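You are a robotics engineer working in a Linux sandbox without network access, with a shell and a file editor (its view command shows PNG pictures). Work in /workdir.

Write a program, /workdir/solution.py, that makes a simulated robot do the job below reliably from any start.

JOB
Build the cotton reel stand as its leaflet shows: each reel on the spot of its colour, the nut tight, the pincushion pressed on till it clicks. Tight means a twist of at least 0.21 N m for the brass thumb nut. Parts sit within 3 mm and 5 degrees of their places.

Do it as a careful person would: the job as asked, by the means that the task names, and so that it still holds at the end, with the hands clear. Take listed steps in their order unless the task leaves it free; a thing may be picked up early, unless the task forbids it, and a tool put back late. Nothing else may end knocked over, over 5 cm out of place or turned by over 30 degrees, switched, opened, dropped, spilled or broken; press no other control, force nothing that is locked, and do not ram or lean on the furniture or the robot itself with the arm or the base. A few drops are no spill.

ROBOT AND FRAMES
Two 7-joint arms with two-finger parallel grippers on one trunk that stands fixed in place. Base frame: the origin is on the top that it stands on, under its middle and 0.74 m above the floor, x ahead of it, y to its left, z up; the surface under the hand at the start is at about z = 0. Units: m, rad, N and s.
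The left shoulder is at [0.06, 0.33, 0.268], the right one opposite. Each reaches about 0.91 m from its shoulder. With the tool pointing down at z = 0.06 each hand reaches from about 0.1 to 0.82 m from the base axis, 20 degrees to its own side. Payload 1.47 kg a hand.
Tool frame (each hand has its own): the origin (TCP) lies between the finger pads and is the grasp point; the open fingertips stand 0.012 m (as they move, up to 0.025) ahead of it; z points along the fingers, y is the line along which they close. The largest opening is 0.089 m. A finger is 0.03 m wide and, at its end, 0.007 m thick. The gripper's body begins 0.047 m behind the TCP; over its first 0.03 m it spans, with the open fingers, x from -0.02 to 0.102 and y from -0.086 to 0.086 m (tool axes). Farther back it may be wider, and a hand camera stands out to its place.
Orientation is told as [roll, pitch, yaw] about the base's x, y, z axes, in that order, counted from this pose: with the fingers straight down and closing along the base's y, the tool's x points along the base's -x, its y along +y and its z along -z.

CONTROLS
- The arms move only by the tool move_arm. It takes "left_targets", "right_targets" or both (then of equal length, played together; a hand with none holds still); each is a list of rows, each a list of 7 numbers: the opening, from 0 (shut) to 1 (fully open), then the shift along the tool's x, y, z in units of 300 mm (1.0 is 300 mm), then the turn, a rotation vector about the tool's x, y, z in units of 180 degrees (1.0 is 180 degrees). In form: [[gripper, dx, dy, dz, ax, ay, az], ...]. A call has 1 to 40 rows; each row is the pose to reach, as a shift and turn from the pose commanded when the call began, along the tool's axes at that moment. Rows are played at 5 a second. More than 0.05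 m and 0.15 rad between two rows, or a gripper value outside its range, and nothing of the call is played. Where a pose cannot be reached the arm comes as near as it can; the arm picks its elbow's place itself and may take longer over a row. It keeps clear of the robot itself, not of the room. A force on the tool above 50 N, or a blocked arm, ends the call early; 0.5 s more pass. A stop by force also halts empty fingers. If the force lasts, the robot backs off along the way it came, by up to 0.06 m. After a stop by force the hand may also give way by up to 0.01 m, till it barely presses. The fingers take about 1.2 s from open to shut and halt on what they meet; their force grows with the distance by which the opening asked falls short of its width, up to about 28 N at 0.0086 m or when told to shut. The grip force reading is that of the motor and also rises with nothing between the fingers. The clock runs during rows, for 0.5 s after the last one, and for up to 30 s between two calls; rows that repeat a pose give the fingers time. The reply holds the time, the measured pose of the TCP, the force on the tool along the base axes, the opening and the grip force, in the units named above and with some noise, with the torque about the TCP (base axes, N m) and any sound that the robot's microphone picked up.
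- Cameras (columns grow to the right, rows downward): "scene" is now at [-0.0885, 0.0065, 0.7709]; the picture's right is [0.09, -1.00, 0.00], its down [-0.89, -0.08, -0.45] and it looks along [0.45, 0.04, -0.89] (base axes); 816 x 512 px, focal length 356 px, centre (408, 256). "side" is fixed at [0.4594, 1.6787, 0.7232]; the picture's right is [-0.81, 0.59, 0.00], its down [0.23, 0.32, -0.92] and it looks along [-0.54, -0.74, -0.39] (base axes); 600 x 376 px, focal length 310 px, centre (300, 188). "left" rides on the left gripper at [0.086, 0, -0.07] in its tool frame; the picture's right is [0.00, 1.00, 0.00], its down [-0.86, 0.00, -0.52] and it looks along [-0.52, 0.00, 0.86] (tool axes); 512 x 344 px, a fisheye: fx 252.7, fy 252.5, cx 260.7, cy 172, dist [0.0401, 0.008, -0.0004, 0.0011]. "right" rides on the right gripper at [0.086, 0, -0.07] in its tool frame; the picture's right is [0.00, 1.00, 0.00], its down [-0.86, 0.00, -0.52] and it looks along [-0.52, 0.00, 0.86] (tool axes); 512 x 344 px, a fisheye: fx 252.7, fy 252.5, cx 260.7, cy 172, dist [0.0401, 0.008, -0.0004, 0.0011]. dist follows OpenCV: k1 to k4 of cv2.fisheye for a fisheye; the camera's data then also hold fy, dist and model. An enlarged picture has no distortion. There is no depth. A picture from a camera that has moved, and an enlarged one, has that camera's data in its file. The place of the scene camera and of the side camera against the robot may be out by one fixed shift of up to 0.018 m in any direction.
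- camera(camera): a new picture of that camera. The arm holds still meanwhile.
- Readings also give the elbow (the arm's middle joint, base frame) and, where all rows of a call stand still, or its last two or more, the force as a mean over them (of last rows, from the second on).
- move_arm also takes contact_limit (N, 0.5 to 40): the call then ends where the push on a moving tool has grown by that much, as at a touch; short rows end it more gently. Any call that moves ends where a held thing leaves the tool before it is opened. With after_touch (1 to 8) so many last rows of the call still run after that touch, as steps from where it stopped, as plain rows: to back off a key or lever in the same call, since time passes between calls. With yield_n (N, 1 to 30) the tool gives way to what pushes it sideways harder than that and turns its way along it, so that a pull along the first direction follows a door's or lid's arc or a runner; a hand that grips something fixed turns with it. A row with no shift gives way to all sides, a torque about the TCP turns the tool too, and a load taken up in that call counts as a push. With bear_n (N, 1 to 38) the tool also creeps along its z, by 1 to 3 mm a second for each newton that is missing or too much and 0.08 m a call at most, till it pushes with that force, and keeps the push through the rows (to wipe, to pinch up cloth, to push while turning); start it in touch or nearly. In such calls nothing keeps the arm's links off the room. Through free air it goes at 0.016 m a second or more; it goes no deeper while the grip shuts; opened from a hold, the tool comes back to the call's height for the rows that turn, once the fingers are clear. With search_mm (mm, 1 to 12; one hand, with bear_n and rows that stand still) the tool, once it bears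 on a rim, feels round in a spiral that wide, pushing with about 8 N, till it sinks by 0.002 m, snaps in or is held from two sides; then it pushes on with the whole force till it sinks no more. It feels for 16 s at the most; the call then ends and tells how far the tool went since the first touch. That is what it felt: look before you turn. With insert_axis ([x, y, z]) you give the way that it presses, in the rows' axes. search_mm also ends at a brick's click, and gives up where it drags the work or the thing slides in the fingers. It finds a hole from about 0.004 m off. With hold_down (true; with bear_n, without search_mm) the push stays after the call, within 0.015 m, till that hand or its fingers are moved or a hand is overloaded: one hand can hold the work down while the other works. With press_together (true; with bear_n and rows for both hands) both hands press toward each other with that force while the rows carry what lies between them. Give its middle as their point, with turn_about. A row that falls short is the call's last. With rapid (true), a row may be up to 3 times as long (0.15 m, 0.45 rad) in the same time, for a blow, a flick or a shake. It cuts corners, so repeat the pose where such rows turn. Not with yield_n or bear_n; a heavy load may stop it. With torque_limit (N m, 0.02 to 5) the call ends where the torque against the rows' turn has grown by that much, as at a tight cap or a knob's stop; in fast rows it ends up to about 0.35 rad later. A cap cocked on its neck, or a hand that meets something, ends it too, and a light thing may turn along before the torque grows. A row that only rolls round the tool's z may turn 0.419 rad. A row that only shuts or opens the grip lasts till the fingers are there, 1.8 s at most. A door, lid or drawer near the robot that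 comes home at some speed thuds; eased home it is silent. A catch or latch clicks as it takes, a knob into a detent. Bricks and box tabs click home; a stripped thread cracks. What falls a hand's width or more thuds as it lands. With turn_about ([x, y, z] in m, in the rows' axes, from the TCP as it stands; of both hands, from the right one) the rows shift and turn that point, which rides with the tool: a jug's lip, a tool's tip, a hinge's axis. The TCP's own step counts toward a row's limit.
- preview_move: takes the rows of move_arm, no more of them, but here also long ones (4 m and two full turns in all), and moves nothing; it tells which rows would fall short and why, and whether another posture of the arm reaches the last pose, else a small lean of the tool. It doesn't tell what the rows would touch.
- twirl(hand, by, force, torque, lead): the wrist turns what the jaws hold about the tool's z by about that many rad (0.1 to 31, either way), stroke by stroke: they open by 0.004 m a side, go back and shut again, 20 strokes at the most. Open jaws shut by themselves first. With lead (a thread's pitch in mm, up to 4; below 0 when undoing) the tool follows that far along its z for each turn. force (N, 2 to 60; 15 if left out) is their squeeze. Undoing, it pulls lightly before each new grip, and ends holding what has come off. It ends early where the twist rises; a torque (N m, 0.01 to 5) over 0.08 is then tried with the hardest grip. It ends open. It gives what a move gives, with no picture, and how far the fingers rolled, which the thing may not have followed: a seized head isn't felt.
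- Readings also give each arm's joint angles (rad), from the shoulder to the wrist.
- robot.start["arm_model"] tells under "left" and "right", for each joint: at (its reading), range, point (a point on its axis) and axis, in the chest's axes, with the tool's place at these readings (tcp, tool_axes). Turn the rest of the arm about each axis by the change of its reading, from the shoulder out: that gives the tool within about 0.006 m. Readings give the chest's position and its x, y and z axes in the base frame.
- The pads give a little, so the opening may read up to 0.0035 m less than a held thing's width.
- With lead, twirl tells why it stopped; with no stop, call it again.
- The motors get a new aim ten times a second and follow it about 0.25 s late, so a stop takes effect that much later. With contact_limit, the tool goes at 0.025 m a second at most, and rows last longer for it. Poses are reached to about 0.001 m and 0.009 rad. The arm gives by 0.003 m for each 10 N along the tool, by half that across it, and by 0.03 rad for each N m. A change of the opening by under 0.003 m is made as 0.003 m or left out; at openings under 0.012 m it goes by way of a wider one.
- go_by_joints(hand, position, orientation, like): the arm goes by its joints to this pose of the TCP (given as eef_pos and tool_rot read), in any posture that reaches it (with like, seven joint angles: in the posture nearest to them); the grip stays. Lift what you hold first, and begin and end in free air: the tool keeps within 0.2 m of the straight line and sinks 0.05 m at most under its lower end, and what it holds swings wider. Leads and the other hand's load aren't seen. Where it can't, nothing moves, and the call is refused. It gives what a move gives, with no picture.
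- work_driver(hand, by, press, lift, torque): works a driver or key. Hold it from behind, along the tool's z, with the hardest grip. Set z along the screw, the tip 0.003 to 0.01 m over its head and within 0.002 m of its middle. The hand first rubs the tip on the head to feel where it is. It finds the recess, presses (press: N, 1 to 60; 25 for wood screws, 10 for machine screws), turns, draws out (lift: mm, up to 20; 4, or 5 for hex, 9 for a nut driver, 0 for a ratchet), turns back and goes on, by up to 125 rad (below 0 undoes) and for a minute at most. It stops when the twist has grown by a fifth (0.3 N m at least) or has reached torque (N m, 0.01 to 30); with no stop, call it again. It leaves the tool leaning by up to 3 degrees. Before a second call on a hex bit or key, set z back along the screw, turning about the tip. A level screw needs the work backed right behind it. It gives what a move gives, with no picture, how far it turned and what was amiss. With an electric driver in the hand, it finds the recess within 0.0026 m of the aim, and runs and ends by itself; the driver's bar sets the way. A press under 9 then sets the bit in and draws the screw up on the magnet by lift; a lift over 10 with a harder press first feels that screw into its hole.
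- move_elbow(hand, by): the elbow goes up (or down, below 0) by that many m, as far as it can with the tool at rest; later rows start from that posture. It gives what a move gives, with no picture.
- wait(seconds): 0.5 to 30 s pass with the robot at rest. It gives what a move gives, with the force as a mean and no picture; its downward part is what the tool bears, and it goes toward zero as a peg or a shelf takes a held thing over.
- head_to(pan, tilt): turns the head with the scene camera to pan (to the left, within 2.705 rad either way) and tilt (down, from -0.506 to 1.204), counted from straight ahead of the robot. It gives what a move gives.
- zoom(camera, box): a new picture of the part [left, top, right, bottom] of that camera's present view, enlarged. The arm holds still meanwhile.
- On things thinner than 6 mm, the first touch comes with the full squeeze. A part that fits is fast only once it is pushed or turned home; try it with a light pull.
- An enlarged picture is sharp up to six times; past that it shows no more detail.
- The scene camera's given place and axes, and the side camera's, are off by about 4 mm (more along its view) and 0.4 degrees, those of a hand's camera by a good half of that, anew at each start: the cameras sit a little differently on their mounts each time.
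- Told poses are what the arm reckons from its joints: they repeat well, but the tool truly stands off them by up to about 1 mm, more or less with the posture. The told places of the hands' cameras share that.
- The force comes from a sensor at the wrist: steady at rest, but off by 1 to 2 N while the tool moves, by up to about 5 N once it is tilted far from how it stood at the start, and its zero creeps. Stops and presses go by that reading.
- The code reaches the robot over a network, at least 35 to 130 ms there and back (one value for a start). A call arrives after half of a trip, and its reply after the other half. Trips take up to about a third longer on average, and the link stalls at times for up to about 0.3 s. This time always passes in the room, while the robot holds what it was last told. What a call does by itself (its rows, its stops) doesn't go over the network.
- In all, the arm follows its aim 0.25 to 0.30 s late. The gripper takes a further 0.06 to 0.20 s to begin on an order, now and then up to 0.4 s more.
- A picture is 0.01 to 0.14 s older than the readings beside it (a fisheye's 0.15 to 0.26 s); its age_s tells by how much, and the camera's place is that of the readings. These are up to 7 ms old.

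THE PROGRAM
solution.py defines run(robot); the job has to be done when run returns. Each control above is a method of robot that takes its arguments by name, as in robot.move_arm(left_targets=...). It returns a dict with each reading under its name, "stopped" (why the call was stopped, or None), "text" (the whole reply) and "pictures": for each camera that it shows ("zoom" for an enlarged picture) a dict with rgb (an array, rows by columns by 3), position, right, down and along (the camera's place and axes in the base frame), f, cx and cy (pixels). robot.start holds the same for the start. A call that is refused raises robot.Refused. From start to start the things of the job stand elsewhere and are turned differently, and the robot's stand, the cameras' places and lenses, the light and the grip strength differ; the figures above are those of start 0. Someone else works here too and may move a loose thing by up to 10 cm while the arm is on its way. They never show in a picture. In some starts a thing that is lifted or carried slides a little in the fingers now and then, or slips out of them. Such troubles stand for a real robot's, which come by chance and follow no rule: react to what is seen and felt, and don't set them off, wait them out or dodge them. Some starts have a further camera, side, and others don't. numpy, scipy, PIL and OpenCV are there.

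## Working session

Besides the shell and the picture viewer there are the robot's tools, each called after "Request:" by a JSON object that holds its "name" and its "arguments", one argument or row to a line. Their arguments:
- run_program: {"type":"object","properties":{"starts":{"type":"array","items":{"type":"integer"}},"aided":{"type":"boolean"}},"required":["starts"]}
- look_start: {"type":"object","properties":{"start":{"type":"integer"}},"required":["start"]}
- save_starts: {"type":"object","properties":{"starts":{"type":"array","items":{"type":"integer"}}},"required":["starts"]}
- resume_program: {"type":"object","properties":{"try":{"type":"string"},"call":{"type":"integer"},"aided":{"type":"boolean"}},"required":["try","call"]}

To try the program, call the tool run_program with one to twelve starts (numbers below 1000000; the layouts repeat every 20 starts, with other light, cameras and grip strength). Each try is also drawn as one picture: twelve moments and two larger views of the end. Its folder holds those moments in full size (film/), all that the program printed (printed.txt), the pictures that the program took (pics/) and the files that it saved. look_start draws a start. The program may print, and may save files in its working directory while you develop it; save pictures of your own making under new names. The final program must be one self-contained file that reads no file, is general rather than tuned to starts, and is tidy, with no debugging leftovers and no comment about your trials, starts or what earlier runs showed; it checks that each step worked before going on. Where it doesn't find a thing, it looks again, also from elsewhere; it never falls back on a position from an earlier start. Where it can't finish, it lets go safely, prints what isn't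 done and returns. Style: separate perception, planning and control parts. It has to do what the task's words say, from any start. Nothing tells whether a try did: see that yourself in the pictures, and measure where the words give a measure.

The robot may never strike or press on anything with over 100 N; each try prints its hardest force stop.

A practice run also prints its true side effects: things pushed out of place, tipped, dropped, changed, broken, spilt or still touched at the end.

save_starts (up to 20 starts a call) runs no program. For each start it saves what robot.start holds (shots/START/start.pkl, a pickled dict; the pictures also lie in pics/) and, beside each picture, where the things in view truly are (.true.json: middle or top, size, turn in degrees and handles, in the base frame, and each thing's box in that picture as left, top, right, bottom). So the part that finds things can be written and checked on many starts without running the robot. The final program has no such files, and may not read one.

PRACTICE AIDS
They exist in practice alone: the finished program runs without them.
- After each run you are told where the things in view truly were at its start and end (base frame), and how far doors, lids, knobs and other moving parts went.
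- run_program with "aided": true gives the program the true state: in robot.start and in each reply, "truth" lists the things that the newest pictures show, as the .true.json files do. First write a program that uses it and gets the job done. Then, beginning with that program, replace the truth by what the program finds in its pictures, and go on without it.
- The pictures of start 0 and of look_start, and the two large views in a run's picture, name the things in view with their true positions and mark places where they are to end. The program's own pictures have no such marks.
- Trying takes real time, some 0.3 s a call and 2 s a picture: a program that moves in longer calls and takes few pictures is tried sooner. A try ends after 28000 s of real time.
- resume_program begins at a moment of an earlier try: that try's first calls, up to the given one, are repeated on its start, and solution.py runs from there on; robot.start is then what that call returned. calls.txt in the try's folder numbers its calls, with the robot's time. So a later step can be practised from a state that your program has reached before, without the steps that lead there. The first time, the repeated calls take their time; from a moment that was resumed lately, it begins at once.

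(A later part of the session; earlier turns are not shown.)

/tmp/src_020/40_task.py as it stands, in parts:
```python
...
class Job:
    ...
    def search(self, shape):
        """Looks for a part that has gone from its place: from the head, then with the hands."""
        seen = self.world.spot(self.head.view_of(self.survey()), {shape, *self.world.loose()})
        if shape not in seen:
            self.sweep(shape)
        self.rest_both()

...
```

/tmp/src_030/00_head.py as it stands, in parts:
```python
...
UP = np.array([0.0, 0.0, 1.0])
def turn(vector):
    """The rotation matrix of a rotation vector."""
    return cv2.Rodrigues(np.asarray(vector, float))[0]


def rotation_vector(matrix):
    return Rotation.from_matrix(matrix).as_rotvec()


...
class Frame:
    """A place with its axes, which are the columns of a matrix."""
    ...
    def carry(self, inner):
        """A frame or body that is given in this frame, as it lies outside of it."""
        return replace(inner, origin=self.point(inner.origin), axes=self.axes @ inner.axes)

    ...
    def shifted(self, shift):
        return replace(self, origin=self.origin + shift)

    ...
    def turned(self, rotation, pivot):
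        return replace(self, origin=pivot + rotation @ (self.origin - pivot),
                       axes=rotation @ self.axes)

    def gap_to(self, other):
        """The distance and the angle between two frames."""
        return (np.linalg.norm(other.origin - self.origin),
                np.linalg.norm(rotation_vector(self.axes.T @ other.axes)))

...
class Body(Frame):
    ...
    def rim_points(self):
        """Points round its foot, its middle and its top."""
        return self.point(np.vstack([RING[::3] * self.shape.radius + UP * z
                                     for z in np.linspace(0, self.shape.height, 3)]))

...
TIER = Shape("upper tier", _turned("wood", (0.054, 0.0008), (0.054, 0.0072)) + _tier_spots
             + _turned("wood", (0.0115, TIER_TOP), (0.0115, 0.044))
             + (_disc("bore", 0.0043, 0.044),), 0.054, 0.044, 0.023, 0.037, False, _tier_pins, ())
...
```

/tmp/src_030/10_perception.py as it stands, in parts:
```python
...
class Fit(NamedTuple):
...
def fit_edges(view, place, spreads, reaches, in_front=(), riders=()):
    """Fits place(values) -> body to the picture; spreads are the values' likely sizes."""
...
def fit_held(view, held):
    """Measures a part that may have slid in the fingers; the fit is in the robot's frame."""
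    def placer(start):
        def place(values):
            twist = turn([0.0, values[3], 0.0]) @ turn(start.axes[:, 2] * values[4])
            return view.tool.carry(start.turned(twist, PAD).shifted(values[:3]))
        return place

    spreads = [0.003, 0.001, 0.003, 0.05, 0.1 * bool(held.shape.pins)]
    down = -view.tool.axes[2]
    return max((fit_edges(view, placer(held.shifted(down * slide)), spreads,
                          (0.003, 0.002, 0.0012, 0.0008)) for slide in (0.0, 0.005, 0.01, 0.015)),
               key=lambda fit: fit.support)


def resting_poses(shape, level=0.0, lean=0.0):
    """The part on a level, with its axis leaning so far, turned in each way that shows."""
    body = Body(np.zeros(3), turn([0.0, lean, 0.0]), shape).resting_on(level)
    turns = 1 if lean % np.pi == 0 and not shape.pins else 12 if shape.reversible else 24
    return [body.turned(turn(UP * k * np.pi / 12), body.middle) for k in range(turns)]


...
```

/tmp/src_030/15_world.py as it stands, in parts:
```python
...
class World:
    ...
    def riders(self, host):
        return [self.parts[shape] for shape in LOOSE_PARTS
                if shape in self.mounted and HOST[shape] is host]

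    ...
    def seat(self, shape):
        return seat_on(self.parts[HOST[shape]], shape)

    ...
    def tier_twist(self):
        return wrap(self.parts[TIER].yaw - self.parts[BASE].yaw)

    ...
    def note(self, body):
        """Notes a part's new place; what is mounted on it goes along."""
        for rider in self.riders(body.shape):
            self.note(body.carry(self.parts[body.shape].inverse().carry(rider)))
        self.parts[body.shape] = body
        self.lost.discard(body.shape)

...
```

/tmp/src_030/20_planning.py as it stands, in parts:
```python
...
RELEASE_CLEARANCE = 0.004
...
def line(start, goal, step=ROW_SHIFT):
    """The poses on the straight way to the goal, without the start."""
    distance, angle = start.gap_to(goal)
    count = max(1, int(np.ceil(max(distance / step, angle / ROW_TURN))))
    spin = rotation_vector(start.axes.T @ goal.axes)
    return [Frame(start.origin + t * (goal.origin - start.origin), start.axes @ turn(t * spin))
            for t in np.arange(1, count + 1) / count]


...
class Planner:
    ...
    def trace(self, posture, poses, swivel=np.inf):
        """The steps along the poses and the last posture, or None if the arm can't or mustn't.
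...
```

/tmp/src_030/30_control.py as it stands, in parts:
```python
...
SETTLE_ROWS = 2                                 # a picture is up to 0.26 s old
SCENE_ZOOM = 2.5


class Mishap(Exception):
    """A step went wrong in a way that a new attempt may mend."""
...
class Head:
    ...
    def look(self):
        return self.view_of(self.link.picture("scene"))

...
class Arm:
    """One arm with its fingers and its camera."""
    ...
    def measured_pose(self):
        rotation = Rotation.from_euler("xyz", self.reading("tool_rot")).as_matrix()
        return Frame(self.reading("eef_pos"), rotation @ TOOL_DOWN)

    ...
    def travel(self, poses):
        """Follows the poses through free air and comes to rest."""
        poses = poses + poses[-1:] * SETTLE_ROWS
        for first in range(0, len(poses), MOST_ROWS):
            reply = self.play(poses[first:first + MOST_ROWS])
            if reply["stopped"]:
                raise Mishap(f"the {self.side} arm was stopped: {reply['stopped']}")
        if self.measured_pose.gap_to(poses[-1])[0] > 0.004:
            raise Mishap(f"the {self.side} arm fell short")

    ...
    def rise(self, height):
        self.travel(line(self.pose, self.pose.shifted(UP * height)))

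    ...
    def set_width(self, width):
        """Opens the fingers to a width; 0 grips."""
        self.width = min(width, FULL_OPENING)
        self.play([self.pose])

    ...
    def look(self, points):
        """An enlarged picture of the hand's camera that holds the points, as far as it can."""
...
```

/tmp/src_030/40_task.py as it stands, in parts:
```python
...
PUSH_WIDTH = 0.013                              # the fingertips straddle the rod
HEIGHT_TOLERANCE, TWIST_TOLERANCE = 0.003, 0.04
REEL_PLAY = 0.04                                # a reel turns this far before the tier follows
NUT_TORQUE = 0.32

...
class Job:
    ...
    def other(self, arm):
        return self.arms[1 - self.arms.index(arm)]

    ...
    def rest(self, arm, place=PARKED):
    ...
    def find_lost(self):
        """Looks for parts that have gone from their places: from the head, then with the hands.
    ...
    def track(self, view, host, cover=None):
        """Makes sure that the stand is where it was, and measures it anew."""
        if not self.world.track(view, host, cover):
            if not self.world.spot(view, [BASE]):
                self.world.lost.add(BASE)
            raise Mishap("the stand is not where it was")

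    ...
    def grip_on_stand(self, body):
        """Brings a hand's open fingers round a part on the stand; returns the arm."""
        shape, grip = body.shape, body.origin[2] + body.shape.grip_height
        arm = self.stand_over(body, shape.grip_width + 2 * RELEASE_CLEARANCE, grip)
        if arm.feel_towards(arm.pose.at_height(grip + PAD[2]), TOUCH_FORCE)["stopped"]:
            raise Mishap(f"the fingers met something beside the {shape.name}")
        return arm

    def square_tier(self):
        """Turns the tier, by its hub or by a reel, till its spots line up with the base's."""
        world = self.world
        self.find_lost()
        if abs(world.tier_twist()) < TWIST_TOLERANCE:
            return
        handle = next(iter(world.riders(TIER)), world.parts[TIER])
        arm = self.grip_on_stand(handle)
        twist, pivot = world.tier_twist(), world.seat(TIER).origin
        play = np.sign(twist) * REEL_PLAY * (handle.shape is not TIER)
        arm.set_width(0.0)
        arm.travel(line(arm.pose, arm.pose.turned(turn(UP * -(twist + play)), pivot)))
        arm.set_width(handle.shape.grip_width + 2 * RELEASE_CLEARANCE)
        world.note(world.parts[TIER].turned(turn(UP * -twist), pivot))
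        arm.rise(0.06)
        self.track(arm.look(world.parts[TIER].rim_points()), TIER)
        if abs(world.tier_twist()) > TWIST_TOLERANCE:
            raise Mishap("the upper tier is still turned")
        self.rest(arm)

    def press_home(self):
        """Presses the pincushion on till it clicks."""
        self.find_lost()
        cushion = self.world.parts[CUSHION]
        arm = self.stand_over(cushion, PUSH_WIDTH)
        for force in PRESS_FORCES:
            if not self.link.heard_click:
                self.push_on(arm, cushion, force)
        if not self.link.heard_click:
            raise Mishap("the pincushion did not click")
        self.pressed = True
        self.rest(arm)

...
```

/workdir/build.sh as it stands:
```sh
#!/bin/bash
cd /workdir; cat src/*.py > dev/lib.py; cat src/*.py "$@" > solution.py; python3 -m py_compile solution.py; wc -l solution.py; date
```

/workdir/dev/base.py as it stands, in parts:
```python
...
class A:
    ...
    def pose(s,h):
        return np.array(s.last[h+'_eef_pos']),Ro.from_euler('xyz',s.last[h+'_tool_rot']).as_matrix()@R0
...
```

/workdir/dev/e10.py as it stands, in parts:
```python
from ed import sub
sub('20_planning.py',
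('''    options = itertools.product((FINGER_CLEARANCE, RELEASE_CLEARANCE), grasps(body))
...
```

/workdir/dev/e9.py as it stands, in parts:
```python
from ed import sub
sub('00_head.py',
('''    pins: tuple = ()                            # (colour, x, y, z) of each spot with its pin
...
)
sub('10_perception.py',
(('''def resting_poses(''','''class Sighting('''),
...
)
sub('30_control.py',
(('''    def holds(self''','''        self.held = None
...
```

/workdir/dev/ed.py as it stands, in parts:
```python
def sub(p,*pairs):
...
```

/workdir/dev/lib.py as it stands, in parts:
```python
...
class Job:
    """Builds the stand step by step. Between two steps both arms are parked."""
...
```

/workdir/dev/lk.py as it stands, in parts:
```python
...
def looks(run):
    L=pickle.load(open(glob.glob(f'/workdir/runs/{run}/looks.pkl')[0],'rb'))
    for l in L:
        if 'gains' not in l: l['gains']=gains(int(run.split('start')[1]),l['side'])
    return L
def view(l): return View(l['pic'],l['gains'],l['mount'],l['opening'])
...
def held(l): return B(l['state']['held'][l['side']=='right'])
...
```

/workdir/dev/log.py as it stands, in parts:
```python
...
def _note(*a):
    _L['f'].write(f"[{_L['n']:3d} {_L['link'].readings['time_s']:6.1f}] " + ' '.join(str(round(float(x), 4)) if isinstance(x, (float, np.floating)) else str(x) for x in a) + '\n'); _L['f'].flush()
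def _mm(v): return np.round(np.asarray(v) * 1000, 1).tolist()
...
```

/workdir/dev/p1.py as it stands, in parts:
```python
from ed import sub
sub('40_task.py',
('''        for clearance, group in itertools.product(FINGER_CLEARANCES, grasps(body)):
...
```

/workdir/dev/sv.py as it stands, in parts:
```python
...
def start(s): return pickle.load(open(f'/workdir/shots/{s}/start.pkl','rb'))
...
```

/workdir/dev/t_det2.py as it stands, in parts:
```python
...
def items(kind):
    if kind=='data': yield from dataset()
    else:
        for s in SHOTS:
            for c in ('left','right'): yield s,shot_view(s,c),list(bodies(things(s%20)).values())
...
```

```bash
cd /workdir/dev; python3 - <<'E'
import re,glob,numpy as np
n=0
for f in sorted(glob.glob('../runs/0[23]*/trace.txt')):
    for l in open(f):
        m=re.search(r'line_up (.*?) sup (\S+) n (\d+) d (\[.*?\]) rot (\[.*?\])',l)
        if m:
            n+=1; d=np.array(eval(m.group(4))); r=np.array(eval(m.group(5)))
            if float(m.group(2))<0.6 or abs(d).max()>2.5 or abs(r).max()>3: print(f.split('/')[2],l[:5],m.group(1),m.group(2),m.group(3),d,r)
print(n)
E
grep -h "left the tool\|slipped" ../runs/02[5-7]*/trace.txt ../runs/030*/trace.txt | cut -c1-200
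```

```text
020_start0 [113  red reel 0.82 227 [-0.2 -0.2  3.8] [-0.1  0.   0. ]
020_start0 [146  orange r 0.8 223 [-2.6  0.1  0.3] [-0.  -1.5  0. ]
020_start0 [176  yellow r 0.93 244 [-1.4  0.   7.6] [-3.6  1.   0. ]
020_start11 [407  thumb nu 0.9 94 [-5.7  0.   0.7] [ 5.6  3.2 -0. ]
021_start13 [290  yellow r 0.91 206 [-2.   0.1  3.4] [-0.9  0.3  0. ]
021_start2 [160  red reel 0.77 234 [-1.6  0.1  8.2] [-1.4  0.8  0. ]
021_start2 [233  orange r 0.89 216 [-2.2 -0.1  3.7] [0.5 0.3 0. ]
021_start2 [560  blue ree 0.82 225 [-1.4  0.4  3.9] [-1.  -0.  -0.1]
021_start7 [643  small bl 0.88 207 [-0.1  0.2 -3.5] [ 2.5 -2.5  0. ]
022_start29 [127  column 0.88 74 [ 5.6  0.  -1. ] [ 2.8  1.6 -0. ]
022_start29 [818  small pi 0.87 211 [-0.4  0.1 -3.2] [-0.  -0.4  0. ]
022_start32 [383  yellow r 0.88 217 [-1.9  0.2  2.7] [0.1 0.1 0. ]
022_start32 [922  thumb nu 0.64 90 [-3.4  0.   6.7] [ 5.4  3.2 -0. ]
025_start63 [249  yellow r 0.96 223 [3.2 0.1 1.5] [-0.5  0.1  0. ]
025_start64 [ 94  red reel 0.53 238 [ 0.1  0.  -0.6] [0.5 0.9 0. ]
026_start65 [330  small wh 0.54 224 [-0.8  0.1  0.6] [ 0.6  0.2 -0. ]
026_start67 [175  yellow r 0.8 228 [ 0.  -0.   5.4] [-1.2  1.2  0. ]
026_start68 [232  green re 0.53 216 [-0.1  0.1  0.2] [-0.  0. -0.]
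027_start70 [403  upper ti 0.99 190 [-0.4  0.   3.5] [ 0.   0.  -0.1]
027_start70 [452  small bl 0.97 210 [-0.3  0.1 -2.7] [ 0.1 -0.2 -0. ]
027_start71 [429  thumb nu 0.99 102 [-2.8  0.   0.7] [6.3 1.7 0. ]
028_start11 [196  column 0.89 74 [3.2 0.5 2.2] [2.5 2.5 0. ]
028_start17 [609  upper ti 0.45 173 [-0.4  0.   3.1] [0.8 0.5 9.2]
028_start17 [693  small wh 0.47 207 [-3.6 -0.   1.7] [-1.7 -0.   0. ]
028_start4 [423  green re 0.91 227 [0.5 0.  2.8] [4.3 1.2 0. ]
030_start76 [320  small bl 0.84 212 [2.8 0.1 0.5] [ 3.2 -1.8  0. ]
030_start76 [409  thumb nu 1.0 105 [-2.4 -0.   0.1] [ 5.4  1.5 -0. ]
030_start77 [201  green re 0.72 234 [-0.1  0.2  6.9] [0.4 0.3 0. ]
030_start77 [258  purple r 0.21 230 [ 8.  -0.1 11.4] [-1.9  1.1  0. ]
030_start77 [271  purple r 0.22 229 [8.1 0.6 7.1] [-0.  0.  0.]
030_start77 [276  purple r 0.77 253 [ 0.5 -0.2 19.1] [ 0.2 -0.1 -0. ]
030_start77 [392  small pi 0.96 207 [ 0.3  0.  -3.9] [-0.   1.3  0. ]
030_start78 [177  yellow r 0.77 233 [-3.3  0.2  9. ] [-1.4  0.4  0. ]
030_start79 [265  purple r 0.49 214 [-0.4  0.   0.4] [ 0.8 -0.5  0. ]
403
[460  768.8]   * move_arm {} [0.3948, -0.1602, 0.2448] F [-0.2, -0.3, -0.4] open 0.0 right joints allow a turn about the tool's z of: [5.236, -1.396] | heard: thud | stopped in row 15 (right hand): th
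[460  768.8] !! MISHAP the right arm was stopped: stopped in row 15 (right hand): the held thing left the tool; the commanded pose is now the measured one
[138  201.5]   * move_arm {} [0.2476, -0.02, 0.2977] F [-0.8, -0.3, 0.0] open 0.0 right joints allow a turn about the tool's z of: [2.793, -5.061] | heard: thud | stopped in row 8 (right hand): the he
[138  201.5] !! MISHAP the right arm was stopped: stopped in row 8 (right hand): the held thing left the tool; the commanded pose is now the measured one
```

```bash
cd /workdir/runs; sed -n '/== mount thumb/,/line_up/p' 030_start76/trace.txt | cut -c1-200; sed -n '/== mount green/,/line_up/p' 030_start78/trace.txt | cut -c1-200
```

```text
[359  543.0] == mount thumb nut
[362  552.7] grasp right tilt -0.6 yaw 0 [ 0.1464 -0.2372  0.    ]
[366  556.8]     measure thumb nu sup 0.0 n 101 d [0.0, 0.0, 0.0] rot [0.0, 0.0, 0.0]
[366  556.8] !! MISHAP the thumb nut is not between the fingers
[370  564.3] == mount thumb nut
[382  581.8] grasp right tilt -0.6 yaw 90 [ 0.1467 -0.2373  0.    ]
[383  581.8] !! MISHAP things round the thumb nut have moved
[390  591.2] == mount thumb nut
[399  609.5] grasp right tilt -0.6 yaw 90 [ 0.1899 -0.2651  0.    ]
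[403  613.6]     measure thumb nu sup 0.88 n 102 d [0.8, 0.1, 0.5] rot [0.0, 0.0, 0.0]
[405  615.1]     measure thumb nu sup 0.87 n 94 d [0.8, -0.3, 0.5] rot [0.0, 0.0, 0.0]
[409  620.6]     line_up thumb nu sup 1.0 n 105 d [-2.4, -0.0, 0.1] rot [5.4, 1.5, -0.0]
[188  307.4] == mount green reel
[191  316.2] grasp left tilt -0.0 yaw 0 [ 0.484   0.1436 -0.    ]
[195  323.1]     measure green re sup 0.04 n 260 d [3.5, -1.0, -0.0] rot [0.0, 0.0, 0.0]
[195  323.1] !! MISHAP the green reel is not between the fingers
[199  330.3] == mount green reel
[205  338.4] grasp left tilt -0.0 yaw 0 [ 0.4846  0.1428 -0.    ]
[206  338.4] !! MISHAP things round the green reel have moved
[210  347.3] == mount green reel
[213  352.6] grasp left tilt -0.0 yaw 0 [ 0.4831  0.2238 -0.    ]
[217  358.6]     measure green re sup 0.93 n 258 d [-0.4, -0.6, 0.0] rot [0.0, 0.0, 0.0]
[219  360.1]     measure green re sup 0.94 n 236 d [0.8, -0.3, 0.0] rot [0.0, 0.0, 0.0]
[226  370.6]     line_up green re sup 0.94 n 239 d [-0.5, -0.0, 0.3] rot [0.1, 0.1, 0.0]
```

```bash
cd /workdir/dev; python3 - <<'E'
from ed import sub
sub('00_head.py',('''    def gap_to(self, other):
''','''    def towards(self, other, share):
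        """The frame at this share of the straight way to another."""
        return Frame(self.origin + share * (other.origin - self.origin),
                     self.axes @ turn(share * rotation_vector(self.axes.T @ other.axes)))

    def gap_to(self, other):
'''))
sub('20_planning.py',('''    spin = rotation_vector(start.axes.T @ goal.axes)
    return [Frame(start.origin + t * (goal.origin - start.origin), start.axes @ turn(t * spin))
            for t in np.arange(1, count + 1) / count]
''','''    return [start.towards(goal, share) for share in np.arange(1, count + 1) / count]
'''))
sub('30_control.py',('''        """Follows the poses through free air and comes to rest."""
''','''        """Follows the poses through free air and comes to rest.

        A touch may have shifted the commanded pose. At rest the readings tell where it is.
        """
'''),('''        if self.measured_pose.gap_to(poses[-1])[0] > 0.004:
            raise''','''        miss = self.measured_pose.gap_to(poses[-1])[0]
        self.pose = self.pose.towards(self.measured_pose, 1.0 if miss > READING_NOISE else 0.4)
        if miss > 0.01:
            raise'''),('''SCENE_ZOOM = 2.5
''','''READING_NOISE = 0.0012                          # of the tool's place, at the most
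SCENE_ZOOM = 2.5
'''))
sub('10_perception.py',(('''    down = -view.tool.axes[2]
''','''

def resting_poses'''),'''    down, best = -view.tool.axes[2], Fit(view.tool.carry(held), 0.0)
    for slide in np.arange(0.0, 0.031, 0.005):
        fit = fit_edges(view, placer(held.shifted(down * slide)), spreads,
                        (0.003, 0.002, 0.0012, 0.0008))
        best = max(best, fit, key=lambda f: f.support)
        if best.support > 0.85:
            break
    return best
'''))
sub('40_task.py',(('''    def square_tier(self):''','''    def press_home'''),'''    def square_tier(self):
        """Turns the tier, by its hub or by a reel, till its spots line up with the base's.

        The grip itself may turn it, so it is measured while it is held.
        """
        world = self.world
        self.find_lost()
        if abs(world.tier_twist()) < TWIST_TOLERANCE:
            return
        handle = next(iter(world.riders(TIER)), world.parts[TIER])
        arm = self.grip_on_stand(handle)
        arm.set_width(0.0)
        for _ in range(4):
            self.track(arm.look(world.parts[TIER].rim_points()), TIER)
            if abs(world.tier_twist()) < TWIST_TOLERANCE / 3:
                break
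            back, pivot = turn(UP * -world.tier_twist()), world.seat(TIER).origin
            arm.travel(line(arm.pose, arm.pose.turned(back, pivot)))
            world.note(world.parts[TIER].turned(back, pivot))
        arm.set_width(handle.shape.grip_width + 2 * RELEASE_CLEARANCE)
        arm.rise(0.06)
        self.track(arm.look(world.parts[TIER].rim_points()), TIER)
        if abs(world.tier_twist()) > TWIST_TOLERANCE:
            raise Mishap("the upper tier is still turned")
        self.rest(arm)

'''),('''HEIGHT_TOLERANCE, TWIST_TOLERANCE = 0.003, 0.04
REEL_PLAY = 0.04                                # a reel turns this far before the tier follows
''','''HEIGHT_TOLERANCE, TWIST_TOLERANCE = 0.003, 0.045
'''))
E
cat >> log.py <<'E'
_tr = Arm.travel
def _travel(arm, poses):
    try: _tr(arm, poses)
    finally:
        m = arm.measured_pose
        open('miss.txt', 'a').write(f"{_L['n']} {arm.side} {sys._getframe(1).f_code.co_name} {len(poses)} " + ' '.join(map(str, _mm(m.origin - poses[-1].origin) + _mm(rotation_vector(m.axes @ poses[-1].axes.T)))) + '\n')
Arm.travel = _travel
E
cd ..; ./build.sh dev/log.py; cd dev; cat > t_q.py <<'E'
from lk import *
import time
for run in ('030_start77','030_start78','030_start79','027_start70'):
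  for l in looks(run):
    if l['tag']!='line_up': continue
    v=view(l); h=held(l); t=time.time(); f=fit_held(v,h); d=(f.body.origin-v.tool.carry(h).origin)@v.tool.axes
    print(run,l['n'],h.shape.name,round(f.support,2),(d*1000).round(1),round(time.time()-t,1))
E
python3 t_q.py
```

```text
2463 solution.py
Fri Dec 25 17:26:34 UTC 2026
030_start77 94 column 0.96 [ 0.1 -0.  -0.7] 0.1
030_start77 120 red reel 0.89 [-0.4  0.   0. ] 0.1
030_start77 144 orange reel 0.93 [ 0.2  0.  -0.3] 0.1
030_start77 171 yellow reel 0.82 [ 0.   0.1 -0.1] 0.4
030_start77 201 green reel 0.72 [-0.1  0.2  6.9] 0.4
030_start77 234 blue reel 0.71 [-1.   0.1  0.6] 0.4
030_start77 258 purple reel 0.85 [ 0.6 -0.  25.6] 0.3
030_start77 271 purple reel 0.77 [-0.1 -0.1 22.3] 0.4
030_start77 276 purple reel 0.77 [ 0.5 -0.2 19.1] 0.4
030_start77 306 upper tier 0.87 [-0.6 -0.   0.8] 0.1
030_start77 335 small white reel 0.87 [-0.1  0.  -0.1] 0.1
030_start77 365 small black reel 0.9 [-0.3 -0.   0.3] 0.1
030_start77 392 small pink reel 0.96 [ 0.3  0.  -3.9] 0.1
030_start77 419 thumb nut 0.96 [-1.2 -0.   1.2] 0.0
030_start77 464 pincushion 0.84 [ 0.2 -0.1  0.4] 0.3
030_start78 91 column 0.66 [ 0.2 -0.4 -0.8] 0.3
030_start78 123 red reel 0.91 [-0.9  0.1 -0.2] 0.1
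030_start78 150 orange reel 0.71 [-0.3  0.   0.2] 0.4
030_start78 177 yellow reel 0.77 [-3.3  0.2  9. ] 0.4
030_start78 226 green reel 0.94 [-0.5 -0.   0.3] 0.1
030_start78 250 blue reel 0.8 [ 2.1 -0.   0.6] 0.4
030_start78 277 purple reel 0.88 [-0.6  0.1  0.3] 0.1
030_start78 304 upper tier 0.99 [-0.3 -0.1  0.3] 0.1
030_start78 349 small white reel 0.85 [-1.   0.1  0.8] 0.1
030_start78 374 small black reel 0.85 [-1.1  0.   0.9] 0.4
030_start78 398 small pink reel 0.97 [-0.4  0.   0.1] 0.1
030_start78 425 thumb nut 0.98 [-1.  0.  1.] 0.0
030_start78 471 pincushion 0.85 [ 0.4  0.  -0.1] 0.1
030_start79 93 column 0.73 [ 0.6 -0.1 -0.9] 0.3
030_start79 127 red reel 0.78 [-0.5 -0.   0.4] 0.3
030_start79 158 orange reel 0.84 [ 0.   0.1 -0. ] 0.3
030_start79 182 yellow reel 0.88 [-0.6  0.1  0.1] 0.1
030_start79 209 green reel 0.86 [-0.4  0.1  0.1] 0.1
030_start79 239 blue reel 0.82 [-0.2  0.  -0.1] 0.4
030_start79 265 purple reel 0.49 [-0.4  0.   0.4] 0.4
030_start79 298 upper tier 0.97 [-0.4  0.   0.7] 0.1
030_start79 324 small white reel 0.84 [-0.6 -0.   0.3] 0.3
030_start79 351 small black reel 0.89 [-1.  -0.   0.7] 0.1
030_start79 378 small pink reel 0.85 [-0.3  0.1  0.2] 0.4
030_start79 408 thumb nut 0.92 [-1.  -0.   1.3] 0.0
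030_start79 478 pincushion 1.0 [ 0.2 -0.  -0.3] 0.1
027_start70 213 column 0.98 [0.9 0.  1.7] 0.1
027_start70 252 red reel 0.87 [-0.2  0.   0.1] 0.1
027_start70 276 orange reel 0.74 [-0.   0.1 -0.2] 0.4
027_start70 301 yellow reel 0.97 [-0.1 -0.   0. ] 0.1
027_start70 328 green reel 0.86 [-0.2  0.1 -0. ] 0.1
027_start70 352 blue reel 0.91 [0.2 0.1 0. ] 0.1
027_start70 379 purple reel 0.94 [-0.7  0.  -0. ] 0.1
027_start70 403 upper tier 0.99 [-0.4  0.   3.5] 0.1
027_start70 431 small white reel 0.95 [-0.6  0.1  0.6] 0.1
027_start70 452 small black reel 0.97 [-0.3  0.1 -2.7] 0.1
027_start70 472 small pink reel 0.95 [ 0.1  0.  -0.1] 0.1
027_start70 493 thumb nut 0.98 [-0.3  0.   0.2] 0.0
027_start70 532 pincushion 0.82 [ 0.5 -0.1  0.1] 0.3
```

```bash
cd /workdir; cat > dev/twist.py <<'E'


# ---- development only: twist the tier before it is squared
_sq = Job.square_tier; _done = set()
def _square(job):
    key = len(job.world.mounted)
    if key not in _done:
        _done.add(key); w = job.world
        handle = next(iter(w.riders(TIER)), w.parts[TIER]); arm = job.grip_on_stand(handle)
        by = turn(UP * (0.14 if key % 8 == 0 else -0.12)); arm.set_width(0.0)
        arm.travel(line(arm.pose, arm.pose.turned(by, w.seat(TIER).origin)))
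        arm.set_width(handle.shape.grip_width + 0.008); w.note(w.parts[TIER].turned(by, w.seat(TIER).origin)); arm.rise(0.06)
        job.track(arm.look(w.parts[TIER].rim_points()), TIER); job.rest(arm); _note('== twisted', np.degrees(w.tier_twist()))
    _sq(job); _note('== squared', np.degrees(job.world.tier_twist()))
Job.square_tier = _square
E
./build.sh dev/log.py dev/twist.py
```

```text
2478 solution.py
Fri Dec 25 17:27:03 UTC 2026
```

Request:
{"name": "run_program", "arguments": {
  "starts": [74,77,76,63,71],
  "aided": true
}}

```text
start 74: the program ran to its end; ended at 1040 s after 564 calls; force stops 0; side effects: none; picture: runs/034_start74/film.png
truly, at the start (base frame, m): reel stand base middle [0.248, -0.099, 0.09], turned 14.0 degrees; red cotton reel middle [0.326, 0.145, 0.023], turned -22.0 degrees; orange cotton reel middle [0.344, 0.09, 0.023], turned -173.0 degrees; yellow cotton reel middle [0.162, 0.142, 0.023], turned -64.0 degrees; green cotton reel middle [0.466, 0.071, 0.023], turned 8.0 degrees; blue cotton reel middle [0.258, -0.274, 0.023], turned -102.0 degrees; purple cotton reel middle [0.414, -0.25, 0.023], turned -26.0 degrees; small white cotton reel middle [0.539, -0.487, 0.016], turned 146.0 degrees; small black cotton reel middle [0.253, -0.588, 0.016], turned -2.0 degrees; small pink cotton reel middle [0.396, -0.463, 0.016], turned -87.0 degrees; turned column middle [0.4, -0.103, 0.04], turned -136.0 degrees; upper tier middle [0.286, -0.412, 0.022], turned -25.0 degrees; brass thumb nut middle [0.184, -0.557, 0.007], turned -1.0 degrees; pincushion middle [0.407, -0.528, 0.019], turned 37.0 degrees; reel stand leaflet middle [0.565, -0.2, 0.133], turned -89.0 degrees; red peg middle [0.408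, 0.33, 0.065], turned 90.0 degrees
truly, at the end (base frame, m): reel stand base middle [0.285, -0.046, 0.09], turned 15.0 degrees; red cotton reel middle [0.346, -0.029, 0.049], turned -66.0 degrees; orange cotton reel middle [0.301, 0.017, 0.049], turned 51.0 degrees; yellow cotton reel middle [0.239, 0.0, 0.049], turned 113.0 degrees; green cotton reel middle [0.222, -0.062, 0.049], turned 63.0 degrees; blue cotton reel middle [0.267, -0.107, 0.049], turned 125.0 degrees; purple cotton reel middle [0.331, -0.09, 0.049], turned 18.0 degrees; small white cotton reel middle [0.312, -0.018, 0.13], turned 62.0 degrees; small black cotton reel middle [0.25, -0.035, 0.13], turned -42.0 degrees; small pink cotton reel middle [0.294, -0.081, 0.13], turned -90.0 degrees; turned column middle [0.285, -0.046, 0.066], turned -138.0 degrees; upper tier middle [0.285, -0.045, 0.128], turned 15.0 degrees; brass thumb nut middle [0.285, -0.046, 0.157], turned -33.0 degrees; pincushion middle [0.285, -0.046, 0.188], turned 128.0 degrees; red peg middle [0.351, 0.39, 0.065], turned 90.0 degrees
The stand is built.

start 77: the program ran to its end; ended at 1065 s after 562 calls; force stops 0; side effects: none; picture: runs/034_start77/film.png
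truly, at the start (base frame, m): reel stand base middle [0.409, 0.051, 0.09], turned 94.0 degrees; red cotton reel middle [0.337, 0.214, 0.023], turned 128.0 degrees; orange cotton reel middle [0.597, 0.39, 0.023], turned -119.0 degrees; yellow cotton reel middle [0.325, 0.458, 0.023], turned -92.0 degrees; green cotton reel middle [0.417, 0.198, 0.023], turned 34.0 degrees; blue cotton reel middle [0.24, 0.159, 0.023], turned -6.0 degrees; purple cotton reel middle [0.46, 0.381, 0.023], turned -135.0 degrees; small white cotton reel middle [0.142, 0.072, 0.016], turned -17.0 degrees; small black cotton reel middle [0.241, -0.075, 0.016], turned 71.0 degrees; small pink cotton reel middle [0.256, 0.076, 0.016], turned 16.0 degrees; turned column middle [0.173, 0.133, 0.04], turned -162.0 degrees; upper tier middle [0.129, -0.155, 0.022], turned -126.0 degrees; brass thumb nut middle [0.372, -0.288, 0.007], turned -162.0 degrees; pincushion middle [0.339, -0.111, 0.019], turned -103.0 degrees; reel stand leaflet middle [0.627, 0.06, 0.133], turned -90.0 degrees; red peg middle [0.401, 0.58, 0.065], turned 90.0 degrees
truly, at the end (base frame, m): reel stand base middle [0.409, 0.051, 0.09], turned 94.0 degrees; red cotton reel middle [0.405, 0.115, 0.049], turned -29.0 degrees; orange cotton reel middle [0.352, 0.079, 0.049], turned -90.0 degrees; yellow cotton reel middle [0.357, 0.016, 0.049], turned -7.0 degrees; green cotton reel middle [0.415, -0.012, 0.049], turned 97.0 degrees; blue cotton reel middle [0.468, 0.023, 0.049], turned -123.0 degrees; purple cotton reel middle [0.462, 0.088, 0.049], turned -11.0 degrees; small white cotton reel middle [0.387, 0.082, 0.13], turned 18.0 degrees; small black cotton reel middle [0.394, 0.018, 0.13], turned 0.0 degrees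; small pink cotton reel middle [0.447, 0.055, 0.13], turned -30.0 degrees; turned column middle [0.41, 0.052, 0.066], turned -148.0 degrees; upper tier middle [0.409, 0.052, 0.128], turned 95.0 degrees; brass thumb nut middle [0.409, 0.051, 0.157], turned 142.0 degrees; pincushion middle [0.409, 0.051, 0.188], turned -104.0 degrees; red peg middle [0.401, 0.58, 0.065], turned 90.0 degrees
Trying again: the blue reel is not between the fingers.
Trying again: things round the blue reel have moved.
The stand is built.

start 76: the program ran to its end; ended at 940 s after 508 calls; force stops 0; side effects: none; picture: runs/034_start76/film.png
truly, at the start (base frame, m): reel stand base middle [0.414, -0.036, 0.09], turned -85.0 degrees; red cotton reel middle [0.237, -0.153, 0.023], turned -18.0 degrees; orange cotton reel middle [0.501, 0.368, 0.023], turned -89.0 degrees; yellow cotton reel middle [0.314, 0.317, 0.023], turned -39.0 degrees; green cotton reel middle [0.411, 0.243, 0.023], turned -153.0 degrees; blue cotton reel middle [0.209, 0.016, 0.023], turned -15.0 degrees; purple cotton reel middle [0.29, 0.175, 0.023], turned -29.0 degrees; small white cotton reel middle [0.133, -0.098, 0.016], turned 127.0 degrees; small black cotton reel middle [0.512, -0.363, 0.016], turned -179.0 degrees; small pink cotton reel middle [0.424, -0.391, 0.016], turned 77.0 degrees; turned column middle [0.405, 0.122, 0.04], turned 11.0 degrees; upper tier middle [0.378, -0.24, 0.022], turned 65.0 degrees; brass thumb nut middle [0.145, -0.238, 0.007], turned -38.0 degrees; pincushion middle [0.308, -0.441, 0.019], turned 1.0 degrees; reel stand leaflet middle [0.627, -0.04, 0.133], turned -90.0 degrees; red peg middle [0.458, 0.48, 0.065], turned 90.0 degrees
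truly, at the end (base frame, m): reel stand base middle [0.414, -0.036, 0.09], turned -85.0 degrees; red cotton reel middle [0.42, -0.099, 0.049], turned 8.0 degrees; orange cotton reel middle [0.471, -0.062, 0.049], turned 158.0 degrees; yellow cotton reel middle [0.466, 0.002, 0.049], turned -68.0 degrees; green cotton reel middle [0.408, 0.029, 0.049], turned -128.0 degrees; blue cotton reel middle [0.356, -0.008, 0.049], turned -106.0 degrees; purple cotton reel middle [0.361, -0.072, 0.049], turned 89.0 degrees; small white cotton reel middle [0.433, -0.067, 0.13], turned 93.0 degrees; small black cotton reel middle [0.429, -0.002, 0.13], turned 139.0 degrees; small pink cotton reel middle [0.377, -0.039, 0.13], turned -161.0 degrees; turned column middle [0.413, -0.036, 0.066], turned -5.0 degrees; upper tier middle [0.413, -0.036, 0.128], turned -86.0 degrees; brass thumb nut middle [0.414, -0.036, 0.157], turned -62.0 degrees; pincushion middle [0.414, -0.036, 0.188], turned -1.0 degrees; red peg middle [0.401, 0.48, 0.065], turned 90.0 degrees; red peg middle [0.401, 0.54, 0.065], turned 90.0 degrees
Trying again: the orange reel is not between the fingers.
Trying again: things round the orange reel have moved.
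The stand is built.

start 63: the program ran to its end; ended at 1116 s after 592 calls; force stops 0; side effects: none; picture: runs/034_start63/film.png
truly, at the start (base frame, m): reel stand base middle [0.375, 0.004, 0.09], turned -89.0 degrees; red cotton reel middle [0.349, 0.241, 0.023], turned -77.0 degrees; orange cotton reel middle [0.345, 0.13, 0.023], turned 90.0 degrees; yellow cotton reel middle [0.132, 0.16, 0.023], turned -129.0 degrees; green cotton reel middle [0.469, 0.305, 0.023], turned -38.0 degrees; blue cotton reel middle [0.511, 0.226, 0.023], turned 155.0 degrees; purple cotton reel middle [0.244, 0.244, 0.023], turned 26.0 degrees; small white cotton reel middle [0.27, -0.332, 0.016], turned 33.0 degrees; small black cotton reel middle [0.498, 0.043, 0.016], turned 72.0 degrees; small pink cotton reel middle [0.199, -0.04, 0.016], turned -37.0 degrees; turned column middle [0.122, 0.233, 0.04], turned -131.0 degrees; upper tier middle [0.3, -0.173, 0.022], turned -101.0 degrees; brass thumb nut middle [0.24, -0.433, 0.007], turned -163.0 degrees; pincushion middle [0.438, -0.383, 0.019], turned -54.0 degrees; reel stand leaflet middle [0.63, -0.069, 0.133], turned -90.0 degrees
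truly, at the end (base frame, m): reel stand base middle [0.375, 0.004, 0.09], turned -89.0 degrees; red cotton reel middle [0.376, -0.059, 0.049], turned -142.0 degrees; orange cotton reel middle [0.431, -0.026, 0.049], turned -180.0 degrees; yellow cotton reel middle [0.43, 0.038, 0.049], turned 39.0 degrees; green cotton reel middle [0.373, 0.069, 0.049], turned -4.0 degrees; blue cotton reel middle [0.318, 0.036, 0.049], turned -129.0 degrees; purple cotton reel middle [0.319, -0.028, 0.049], turned -76.0 degrees; small white cotton reel middle [0.394, -0.028, 0.13], turned 35.0 degrees; small black cotton reel middle [0.394, 0.037, 0.13], turned -17.0 degrees; small pink cotton reel middle [0.337, 0.004, 0.13], turned -79.0 degrees; turned column middle [0.375, 0.004, 0.066], turned -157.0 degrees; upper tier middle [0.375, 0.004, 0.128], turned -90.0 degrees; brass thumb nut middle [0.375, 0.004, 0.157], turned -152.0 degrees; pincushion middle [0.375, 0.004, 0.188], turned -51.0 degrees; red peg middle [0.401, 0.48, 0.065], turned 90.0 degrees; red peg middle [0.401, 0.54, 0.065], turned 90.0 degrees
Trying again: the left arm was stopped: stopped in row 8 (left hand): the held thing left the tool; the commanded pose is now the measured one.
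The stand is built.

start 71: the program ran to its end; ended at 999 s after 568 calls; force stops 0; side effects: none; picture: runs/034_start71/film.png
truly, at the start (base frame, m): reel stand base middle [0.378, -0.107, 0.09], turned 179.0 degrees; red cotton reel middle [0.389, 0.248, 0.023], turned 83.0 degrees; orange cotton reel middle [0.184, 0.093, 0.023], turned -168.0 degrees; yellow cotton reel middle [0.233, -0.016, 0.023], turned -142.0 degrees; green cotton reel middle [0.107, 0.065, 0.023], turned 148.0 degrees; blue cotton reel middle [0.457, 0.15, 0.023], turned -15.0 degrees; purple cotton reel middle [0.348, 0.125, 0.023], turned 50.0 degrees; small white cotton reel middle [0.213, -0.16, 0.016], turned -60.0 degrees; small black cotton reel middle [0.275, -0.231, 0.016], turned -15.0 degrees; small pink cotton reel middle [0.12, -0.219, 0.016], turned -175.0 degrees; turned column middle [0.48, 0.229, 0.04], turned 166.0 degrees; upper tier middle [0.399, -0.334, 0.022], turned -108.0 degrees; brass thumb nut middle [0.148, -0.473, 0.007], turned -65.0 degrees; pincushion middle [0.25, -0.441, 0.019], turned -68.0 degrees; reel stand leaflet middle [0.613, -0.163, 0.133], turned -92.0 degrees
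truly, at the end (base frame, m): reel stand base middle [0.378, -0.107, 0.09], turned 178.0 degrees; red cotton reel middle [0.314, -0.105, 0.049], turned 141.0 degrees; orange cotton reel middle [0.345, -0.16, 0.049], turned -74.0 degrees; yellow cotton reel middle [0.408, -0.162, 0.049], turned -84.0 degrees; green cotton reel middle [0.442, -0.108, 0.049], turned 23.0 degrees; blue cotton reel middle [0.411, -0.052, 0.049], turned -20.0 degrees; purple cotton reel middle [0.348, -0.05, 0.049], turned 51.0 degrees; small white cotton reel middle [0.347, -0.125, 0.13], turned 63.0 degrees; small black cotton reel middle [0.411, -0.125, 0.13], turned -55.0 degrees; small pink cotton reel middle [0.38, -0.069, 0.13], turned 165.0 degrees; turned column middle [0.378, -0.107, 0.066], turned 173.0 degrees; upper tier middle [0.379, -0.107, 0.128], turned 179.0 degrees; brass thumb nut middle [0.378, -0.107, 0.157], turned 0.0 degrees; pincushion middle [0.378, -0.107, 0.188], turned -23.0 degrees; red peg middle [0.401, 0.44, 0.065], turned 90.0 degrees
The stand is built.
```

```bash
cd /workdir/runs; for r in 034_*; do echo $r; grep "twisted\|squared\|calib\|search\|first touch" $r/trace.txt | sed 's/\* move_arm.*the [a-z]* tool went/tool went/' | cut -c1-150; done; sed -n '/twisted/,/squared/p' 034_start77/trace.txt | cut -c1-150; python3 - <<'E'
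import glob,numpy as np,collections
D=collections.defaultdict(list)
for f in sorted(glob.glob('034_*/miss.txt')):
    for l in open(f):
        p=l.split(); v=np.array(p[4:],float); D[p[2]].append(v)
        if np.linalg.norm(v[:3])>1.5: print(f,l.strip())
for k,v in D.items(): v=np.array(v); print(k,len(v),v.mean(0).round(2),v.std(0).round(2),np.percentile(np.linalg.norm(v[:,:3],axis=1),[50,90,99]).round(2))
E
```

```text
034_start63
[ 31   52.6] calib 4 [0.6, 0.1, 0.8, -0.0, -0.5, 2.5] base [0.3746 0.0039 0.    ] -89.1 miss 0.1
[ 52   82.7] calib 4 [-0.2, 1.2, -2.1, -0.8, 0.3, 2.6] base [0.375  0.0049 0.    ] -89.1 miss 0.1
[ 93  170.4]   * move_arm {'bear_n': 8, 'search_mm': 3, 'insert_axis': [-0.565978068993221, 0.004919358299411314, 0.8244056194208206]} [0.3751, 0.0039
[121  216.7] == search ['red reel']
[188  356.2]   tool went since the first touch: [-0.001, -0.0005, -0.0322] | stopped in row 3 (right hand): it sank and bears again, or is held from t
[362  614.8] == twisted 14.2619
[387  646.0] == squared -0.1007
[490  794.5]   tool went since the first touch: [-0.0013, -0.002, -0.0218] | stopped in row 3 (right hand): it sank and bears again, or is held from t
[514  830.2] == twisted -9.3848
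[535  861.1] == squared -0.5008
034_start71
[ 31   53.5] calib 4 [-0.2, 0.2, 3.3, -4.0, 0.2, -1.4] base [ 0.3781 -0.1056  0.    ] 178.8 miss 0.2
[ 52   83.3] calib 4 [0.9, -1.0, 1.5, -0.7, 0.2, 2.6] base [ 0.3793 -0.1061  0.    ] 178.7 miss 0.2
[312  485.4]   tool went since the first touch: [-0.001, -0.002, -0.0734] | stopped in row 3 (right hand): it sank and bears again, or is held from tw
[336  518.2] == twisted 6.4316
[355  543.3] == squared -0.0307
[485  730.1] == twisted -6.4301
[506  755.0] == squared 0.6357
[547  969.1]   tool went since the first touch: [-0.0009, -0.0012, -0.0084] | stopped in row 3 (right hand): it sank and bears again, or is held from 
034_start74
[ 33   54.6] calib 3 [-0.1, 0.8, 0.2, -1.9, -0.2, 0.8] base [ 0.248  -0.0982  0.    ] 14.2 miss 0.1
[ 54   84.5] calib 4 [-1.5, 0.8, 5.0, 0.1, 5.3, -1.7] base [ 0.2838 -0.0418  0.    ] 14.3 miss 0.3
[102  192.9]   * move_arm {'bear_n': 8, 'search_mm': 3, 'insert_axis': [-4.5241572668600065e-06, 0.0016898334297546108, 0.9999985722202366]} [0.2835, 
[253  432.1]   tool went since the first touch: [0.001, -0.0024, 0.0001] | stopped in row 3 (right hand): it sank and bears again, or is held from two
[306  514.8]   tool went since the first touch: [-0.0017, -0.0028, -0.0733] | stopped in row 3 (right hand): it sank and bears again, or is held from 
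[336  554.5] == twisted 0.3827
[336  554.5] == squared 0.3827
[412  673.8]   tool went since the first touch: [-0.0035, -0.0021, -0.0008]
[469  753.9] == twisted -11.4933
[496  786.2] == squared 0.2828
[537 1002.2]   tool went since the first touch: [-0.0013, -0.0024, -0.0086] | stopped in row 3 (right hand): it sank and bears again, or is held from 
034_start76
[ 28   51.0] calib 4 [-0.3, 0.4, 0.7, 0.5, -0.6, -0.7] base [ 0.4134 -0.0354  0.    ] -85.1 miss 0.2
[ 52   82.8] calib 4 [1.4, 0.6, -1.9, 0.3, 0.0, -2.1] base [ 0.4143 -0.0347  0.    ] -85.1 miss 0.1
[287  443.9]   tool went since the first touch: [-0.001, -0.0015, -0.072] | stopped in row 3 (right hand): it sank and bears again, or is held from tw
[311  477.2] == twisted 9.3609
[330  501.8] == squared -0.1704
[373  585.0]   tool went since the first touch: [-0.0007, 0.0015, -0.0018]
[451  693.5] == twisted -1.7978
[451  693.5] == squared -1.7978
034_start77
[ 33   57.9] calib 4 [2.1, 1.6, -1.2, 5.1, -4.0, -2.4] base [0.4099 0.0513 0.    ] 94.3 miss 0.1
[ 57   91.3] calib 4 [-1.0, 0.1, -1.4, -4.0, -0.5, -1.3] base [0.41   0.0517 0.    ] 94.5 miss 0.1
[313  539.0]   tool went since the first touch: [-0.0009, -0.0011, -0.0005] | stopped in row 3 (right hand): it sank and bears again, or is held from 
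[339  578.5] == twisted 8.6229
[358  604.3] == squared 0.2516
[458  750.9]   tool went since the first touch: [-0.0025, -0.0007, -0.0218] | stopped in row 3 (right hand): it sank and bears again, or is held from 
[482  785.0] == twisted -5.1176
[505  813.1] == squared 0.7644
[339  578.5] == twisted 8.6229
[346  586.7]     track base sup 0.78 n 804 d [-0.2, 0.3, 0.0] rot [0.0, 0.0, 0.4]
[350  592.7]     track upper ti sup 0.86 n 179 d [0.4, -0.4, 0.0] rot [0.0, 0.0, -0.5]
[352  594.4]     track upper ti sup 0.85 n 176 d [0.0, -0.2, 0.0] rot [0.0, 0.0, 0.3]
[355  597.4]     track upper ti sup 0.86 n 240 d [-0.2, 0.2, 0.0] rot [0.0, 0.0, -0.1]
[358  604.3] == squared 0.2516
[482  785.0] == twisted -5.1176
[489  793.4]     track upper ti sup 0.8 n 906 d [0.1, 0.5, 0.0] rot [0.0, 0.0, 0.0]
[493  798.7]     track upper ti sup 0.79 n 740 d [0.0, 0.0, 0.0] rot [0.0, 0.0, -0.9]
[495  800.3]     track upper ti sup 0.81 n 729 d [-1.1, 0.1, 0.0] rot [0.0, 0.0, -3.1]
[497  801.8]     track upper ti sup 0.8 n 716 d [0.1, 0.1, 0.0] rot [0.0, 0.0, -0.9]
[499  803.4]     track upper ti sup 0.8 n 727 d [-0.2, 0.2, 0.0] rot [0.0, 0.0, 0.7]
[502  806.4]     track upper ti sup 0.69 n 930 d [0.5, 0.0, 0.0] rot [0.0, 0.0, 0.0]
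[505  813.1] == squared 0.7644
034_start63/miss.txt 96 left rise 3 -2.2 -0.3 0.4 -1.2 -1.2 -3.1
034_start63/miss.txt 117 left take 13 13.1 189.2 -0.4 1.7 -3.4 301.8
034_start63/miss.txt 165 right take 16 2.2 -0.3 0.5 -0.0 0.0 0.4
034_start63/miss.txt 278 left take 13 -1.5 -0.0 -0.5 -5.0 -3.0 3.7
034_start63/miss.txt 327 right take 8 -0.3 1.5 -0.8 -1.2 -1.3 -0.9
034_start63/miss.txt 356 left _square 2 0.8 -1.1 0.8 -0.2 -1.7 -1.3
034_start63/miss.txt 358 left rise 2 -0.7 1.6 -0.7 -0.0 -0.0 -0.0
034_start63/miss.txt 361 left take 20 -0.2 -1.0 1.1 0.7 2.7 -0.0
034_start63/miss.txt 374 left square_tier 3 1.5 -0.4 0.3 -3.4 -2.8 -0.4
034_start63/miss.txt 513 left take 22 -0.6 -1.3 1.9 -0.0 -0.0 -0.4
034_start63/miss.txt 553 left take 18 -0.7 0.5 -1.6 -2.7 -0.7 -3.0
034_start71/miss.txt 335 right take 16 -1.4 -0.1 -0.9 7.0 -2.0 -1.6
034_start71/miss.txt 381 left take 21 -2.5 -0.3 0.2 3.8 -3.7 2.2
034_start74/miss.txt 256 right rise 3 -1.4 0.5 -0.4 0.0 0.0 0.0
034_start74/miss.txt 415 right rise 3 -2.6 -0.4 -4.5 -8.8 8.9 2.1
034_start74/miss.txt 468 right take 19 -1.1 -0.1 -1.2 -0.0 -0.0 2.0
034_start74/miss.txt 540 right rise 3 0.1 -0.1 -1.5 0.0 0.0 0.0
034_start76/miss.txt 165 left take 22 1.7 1.1 -1.1 -2.0 2.0 -6.8
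034_start76/miss.txt 187 left take 20 -1.3 -1.0 0.3 -0.0 -0.0 -0.8
034_start76/miss.txt 238 right take 19 -1.6 -0.4 -0.3 -1.9 -1.9 1.5
034_start76/miss.txt 376 right rise 3 -0.5 1.0 -3.4 1.9 1.2 2.0
034_start76/miss.txt 379 right take 19 1.0 -0.8 -1.4 2.7 0.7 -1.6
034_start76/miss.txt 403 right take 17 1.3 -0.5 -0.6 2.0 3.0 3.8
034_start76/miss.txt 450 right take 18 0.1 -1.4 -1.9 0.3 -4.5 4.6
034_start76/miss.txt 469 right take 17 -1.4 1.6 2.2 -3.7 -2.5 -5.0
034_start77/miss.txt 103 right take 14 0.5 -1.3 -0.8 3.2 1.6 2.8
034_start77/miss.txt 208 left take 22 -2.1 -1.0 0.6 -0.2 -3.6 -0.8
034_start77/miss.txt 357 left take 19 1.2 0.8 -0.9 -3.0 5.0 -3.8
034_start77/miss.txt 504 left take 17 -0.4 -1.4 0.4 -0.0 0.0 -3.4
034_start77/miss.txt 561 left take 18 1.2 -0.8 1.3 -1.7 -1.0 -0.4
take 556 [-0.11  0.33 -0.09  0.07 -0.08  0.45] [ 0.72  8.03  0.41  2.16  2.23 13.05] [0.52 1.06 2.33]
grasp 68 [-0.15  0.03  0.04 -0.01  0.32  0.29] [0.26 0.32 0.27 1.97 1.97 2.32] [0.5  0.73 0.96]
rise 158 [-0.11  0.02  0.04  0.05 -0.01 -0.08] [0.4  0.36 0.57 2.01 1.83 2.46] [0.5  0.85 2.82]
line_up 65 [-0.05  0.01  0.03 -0.45  0.09  0.33] [0.3  0.3  0.26 2.39 2.25 2.63] [0.47 0.7  0.93]
stand_over 28 [-0.09 -0.04  0.12  0.32 -0.55 -0.13] [0.25 0.22 0.21 1.79 1.75 1.79] [0.36 0.64 0.8 ]
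_square 10 [-0.01 -0.2  -0.17 -0.71  1.02 -1.25] [0.49 0.51 0.37 1.53 2.36 2.35] [0.63 1.26 1.55]
square_tier 13 [ 0.09 -0.04  0.11 -1.46 -0.1  -0.11] [0.52 0.43 0.27 1.57 1.23 2.56] [0.49 1.17 1.54]
push_on 10 [-0.14  0.11 -0.03 -1.18 -0.23 -0.58] [0.21 0.45 0.2  2.34 1.7  0.42] [0.55 0.68 0.94]
```

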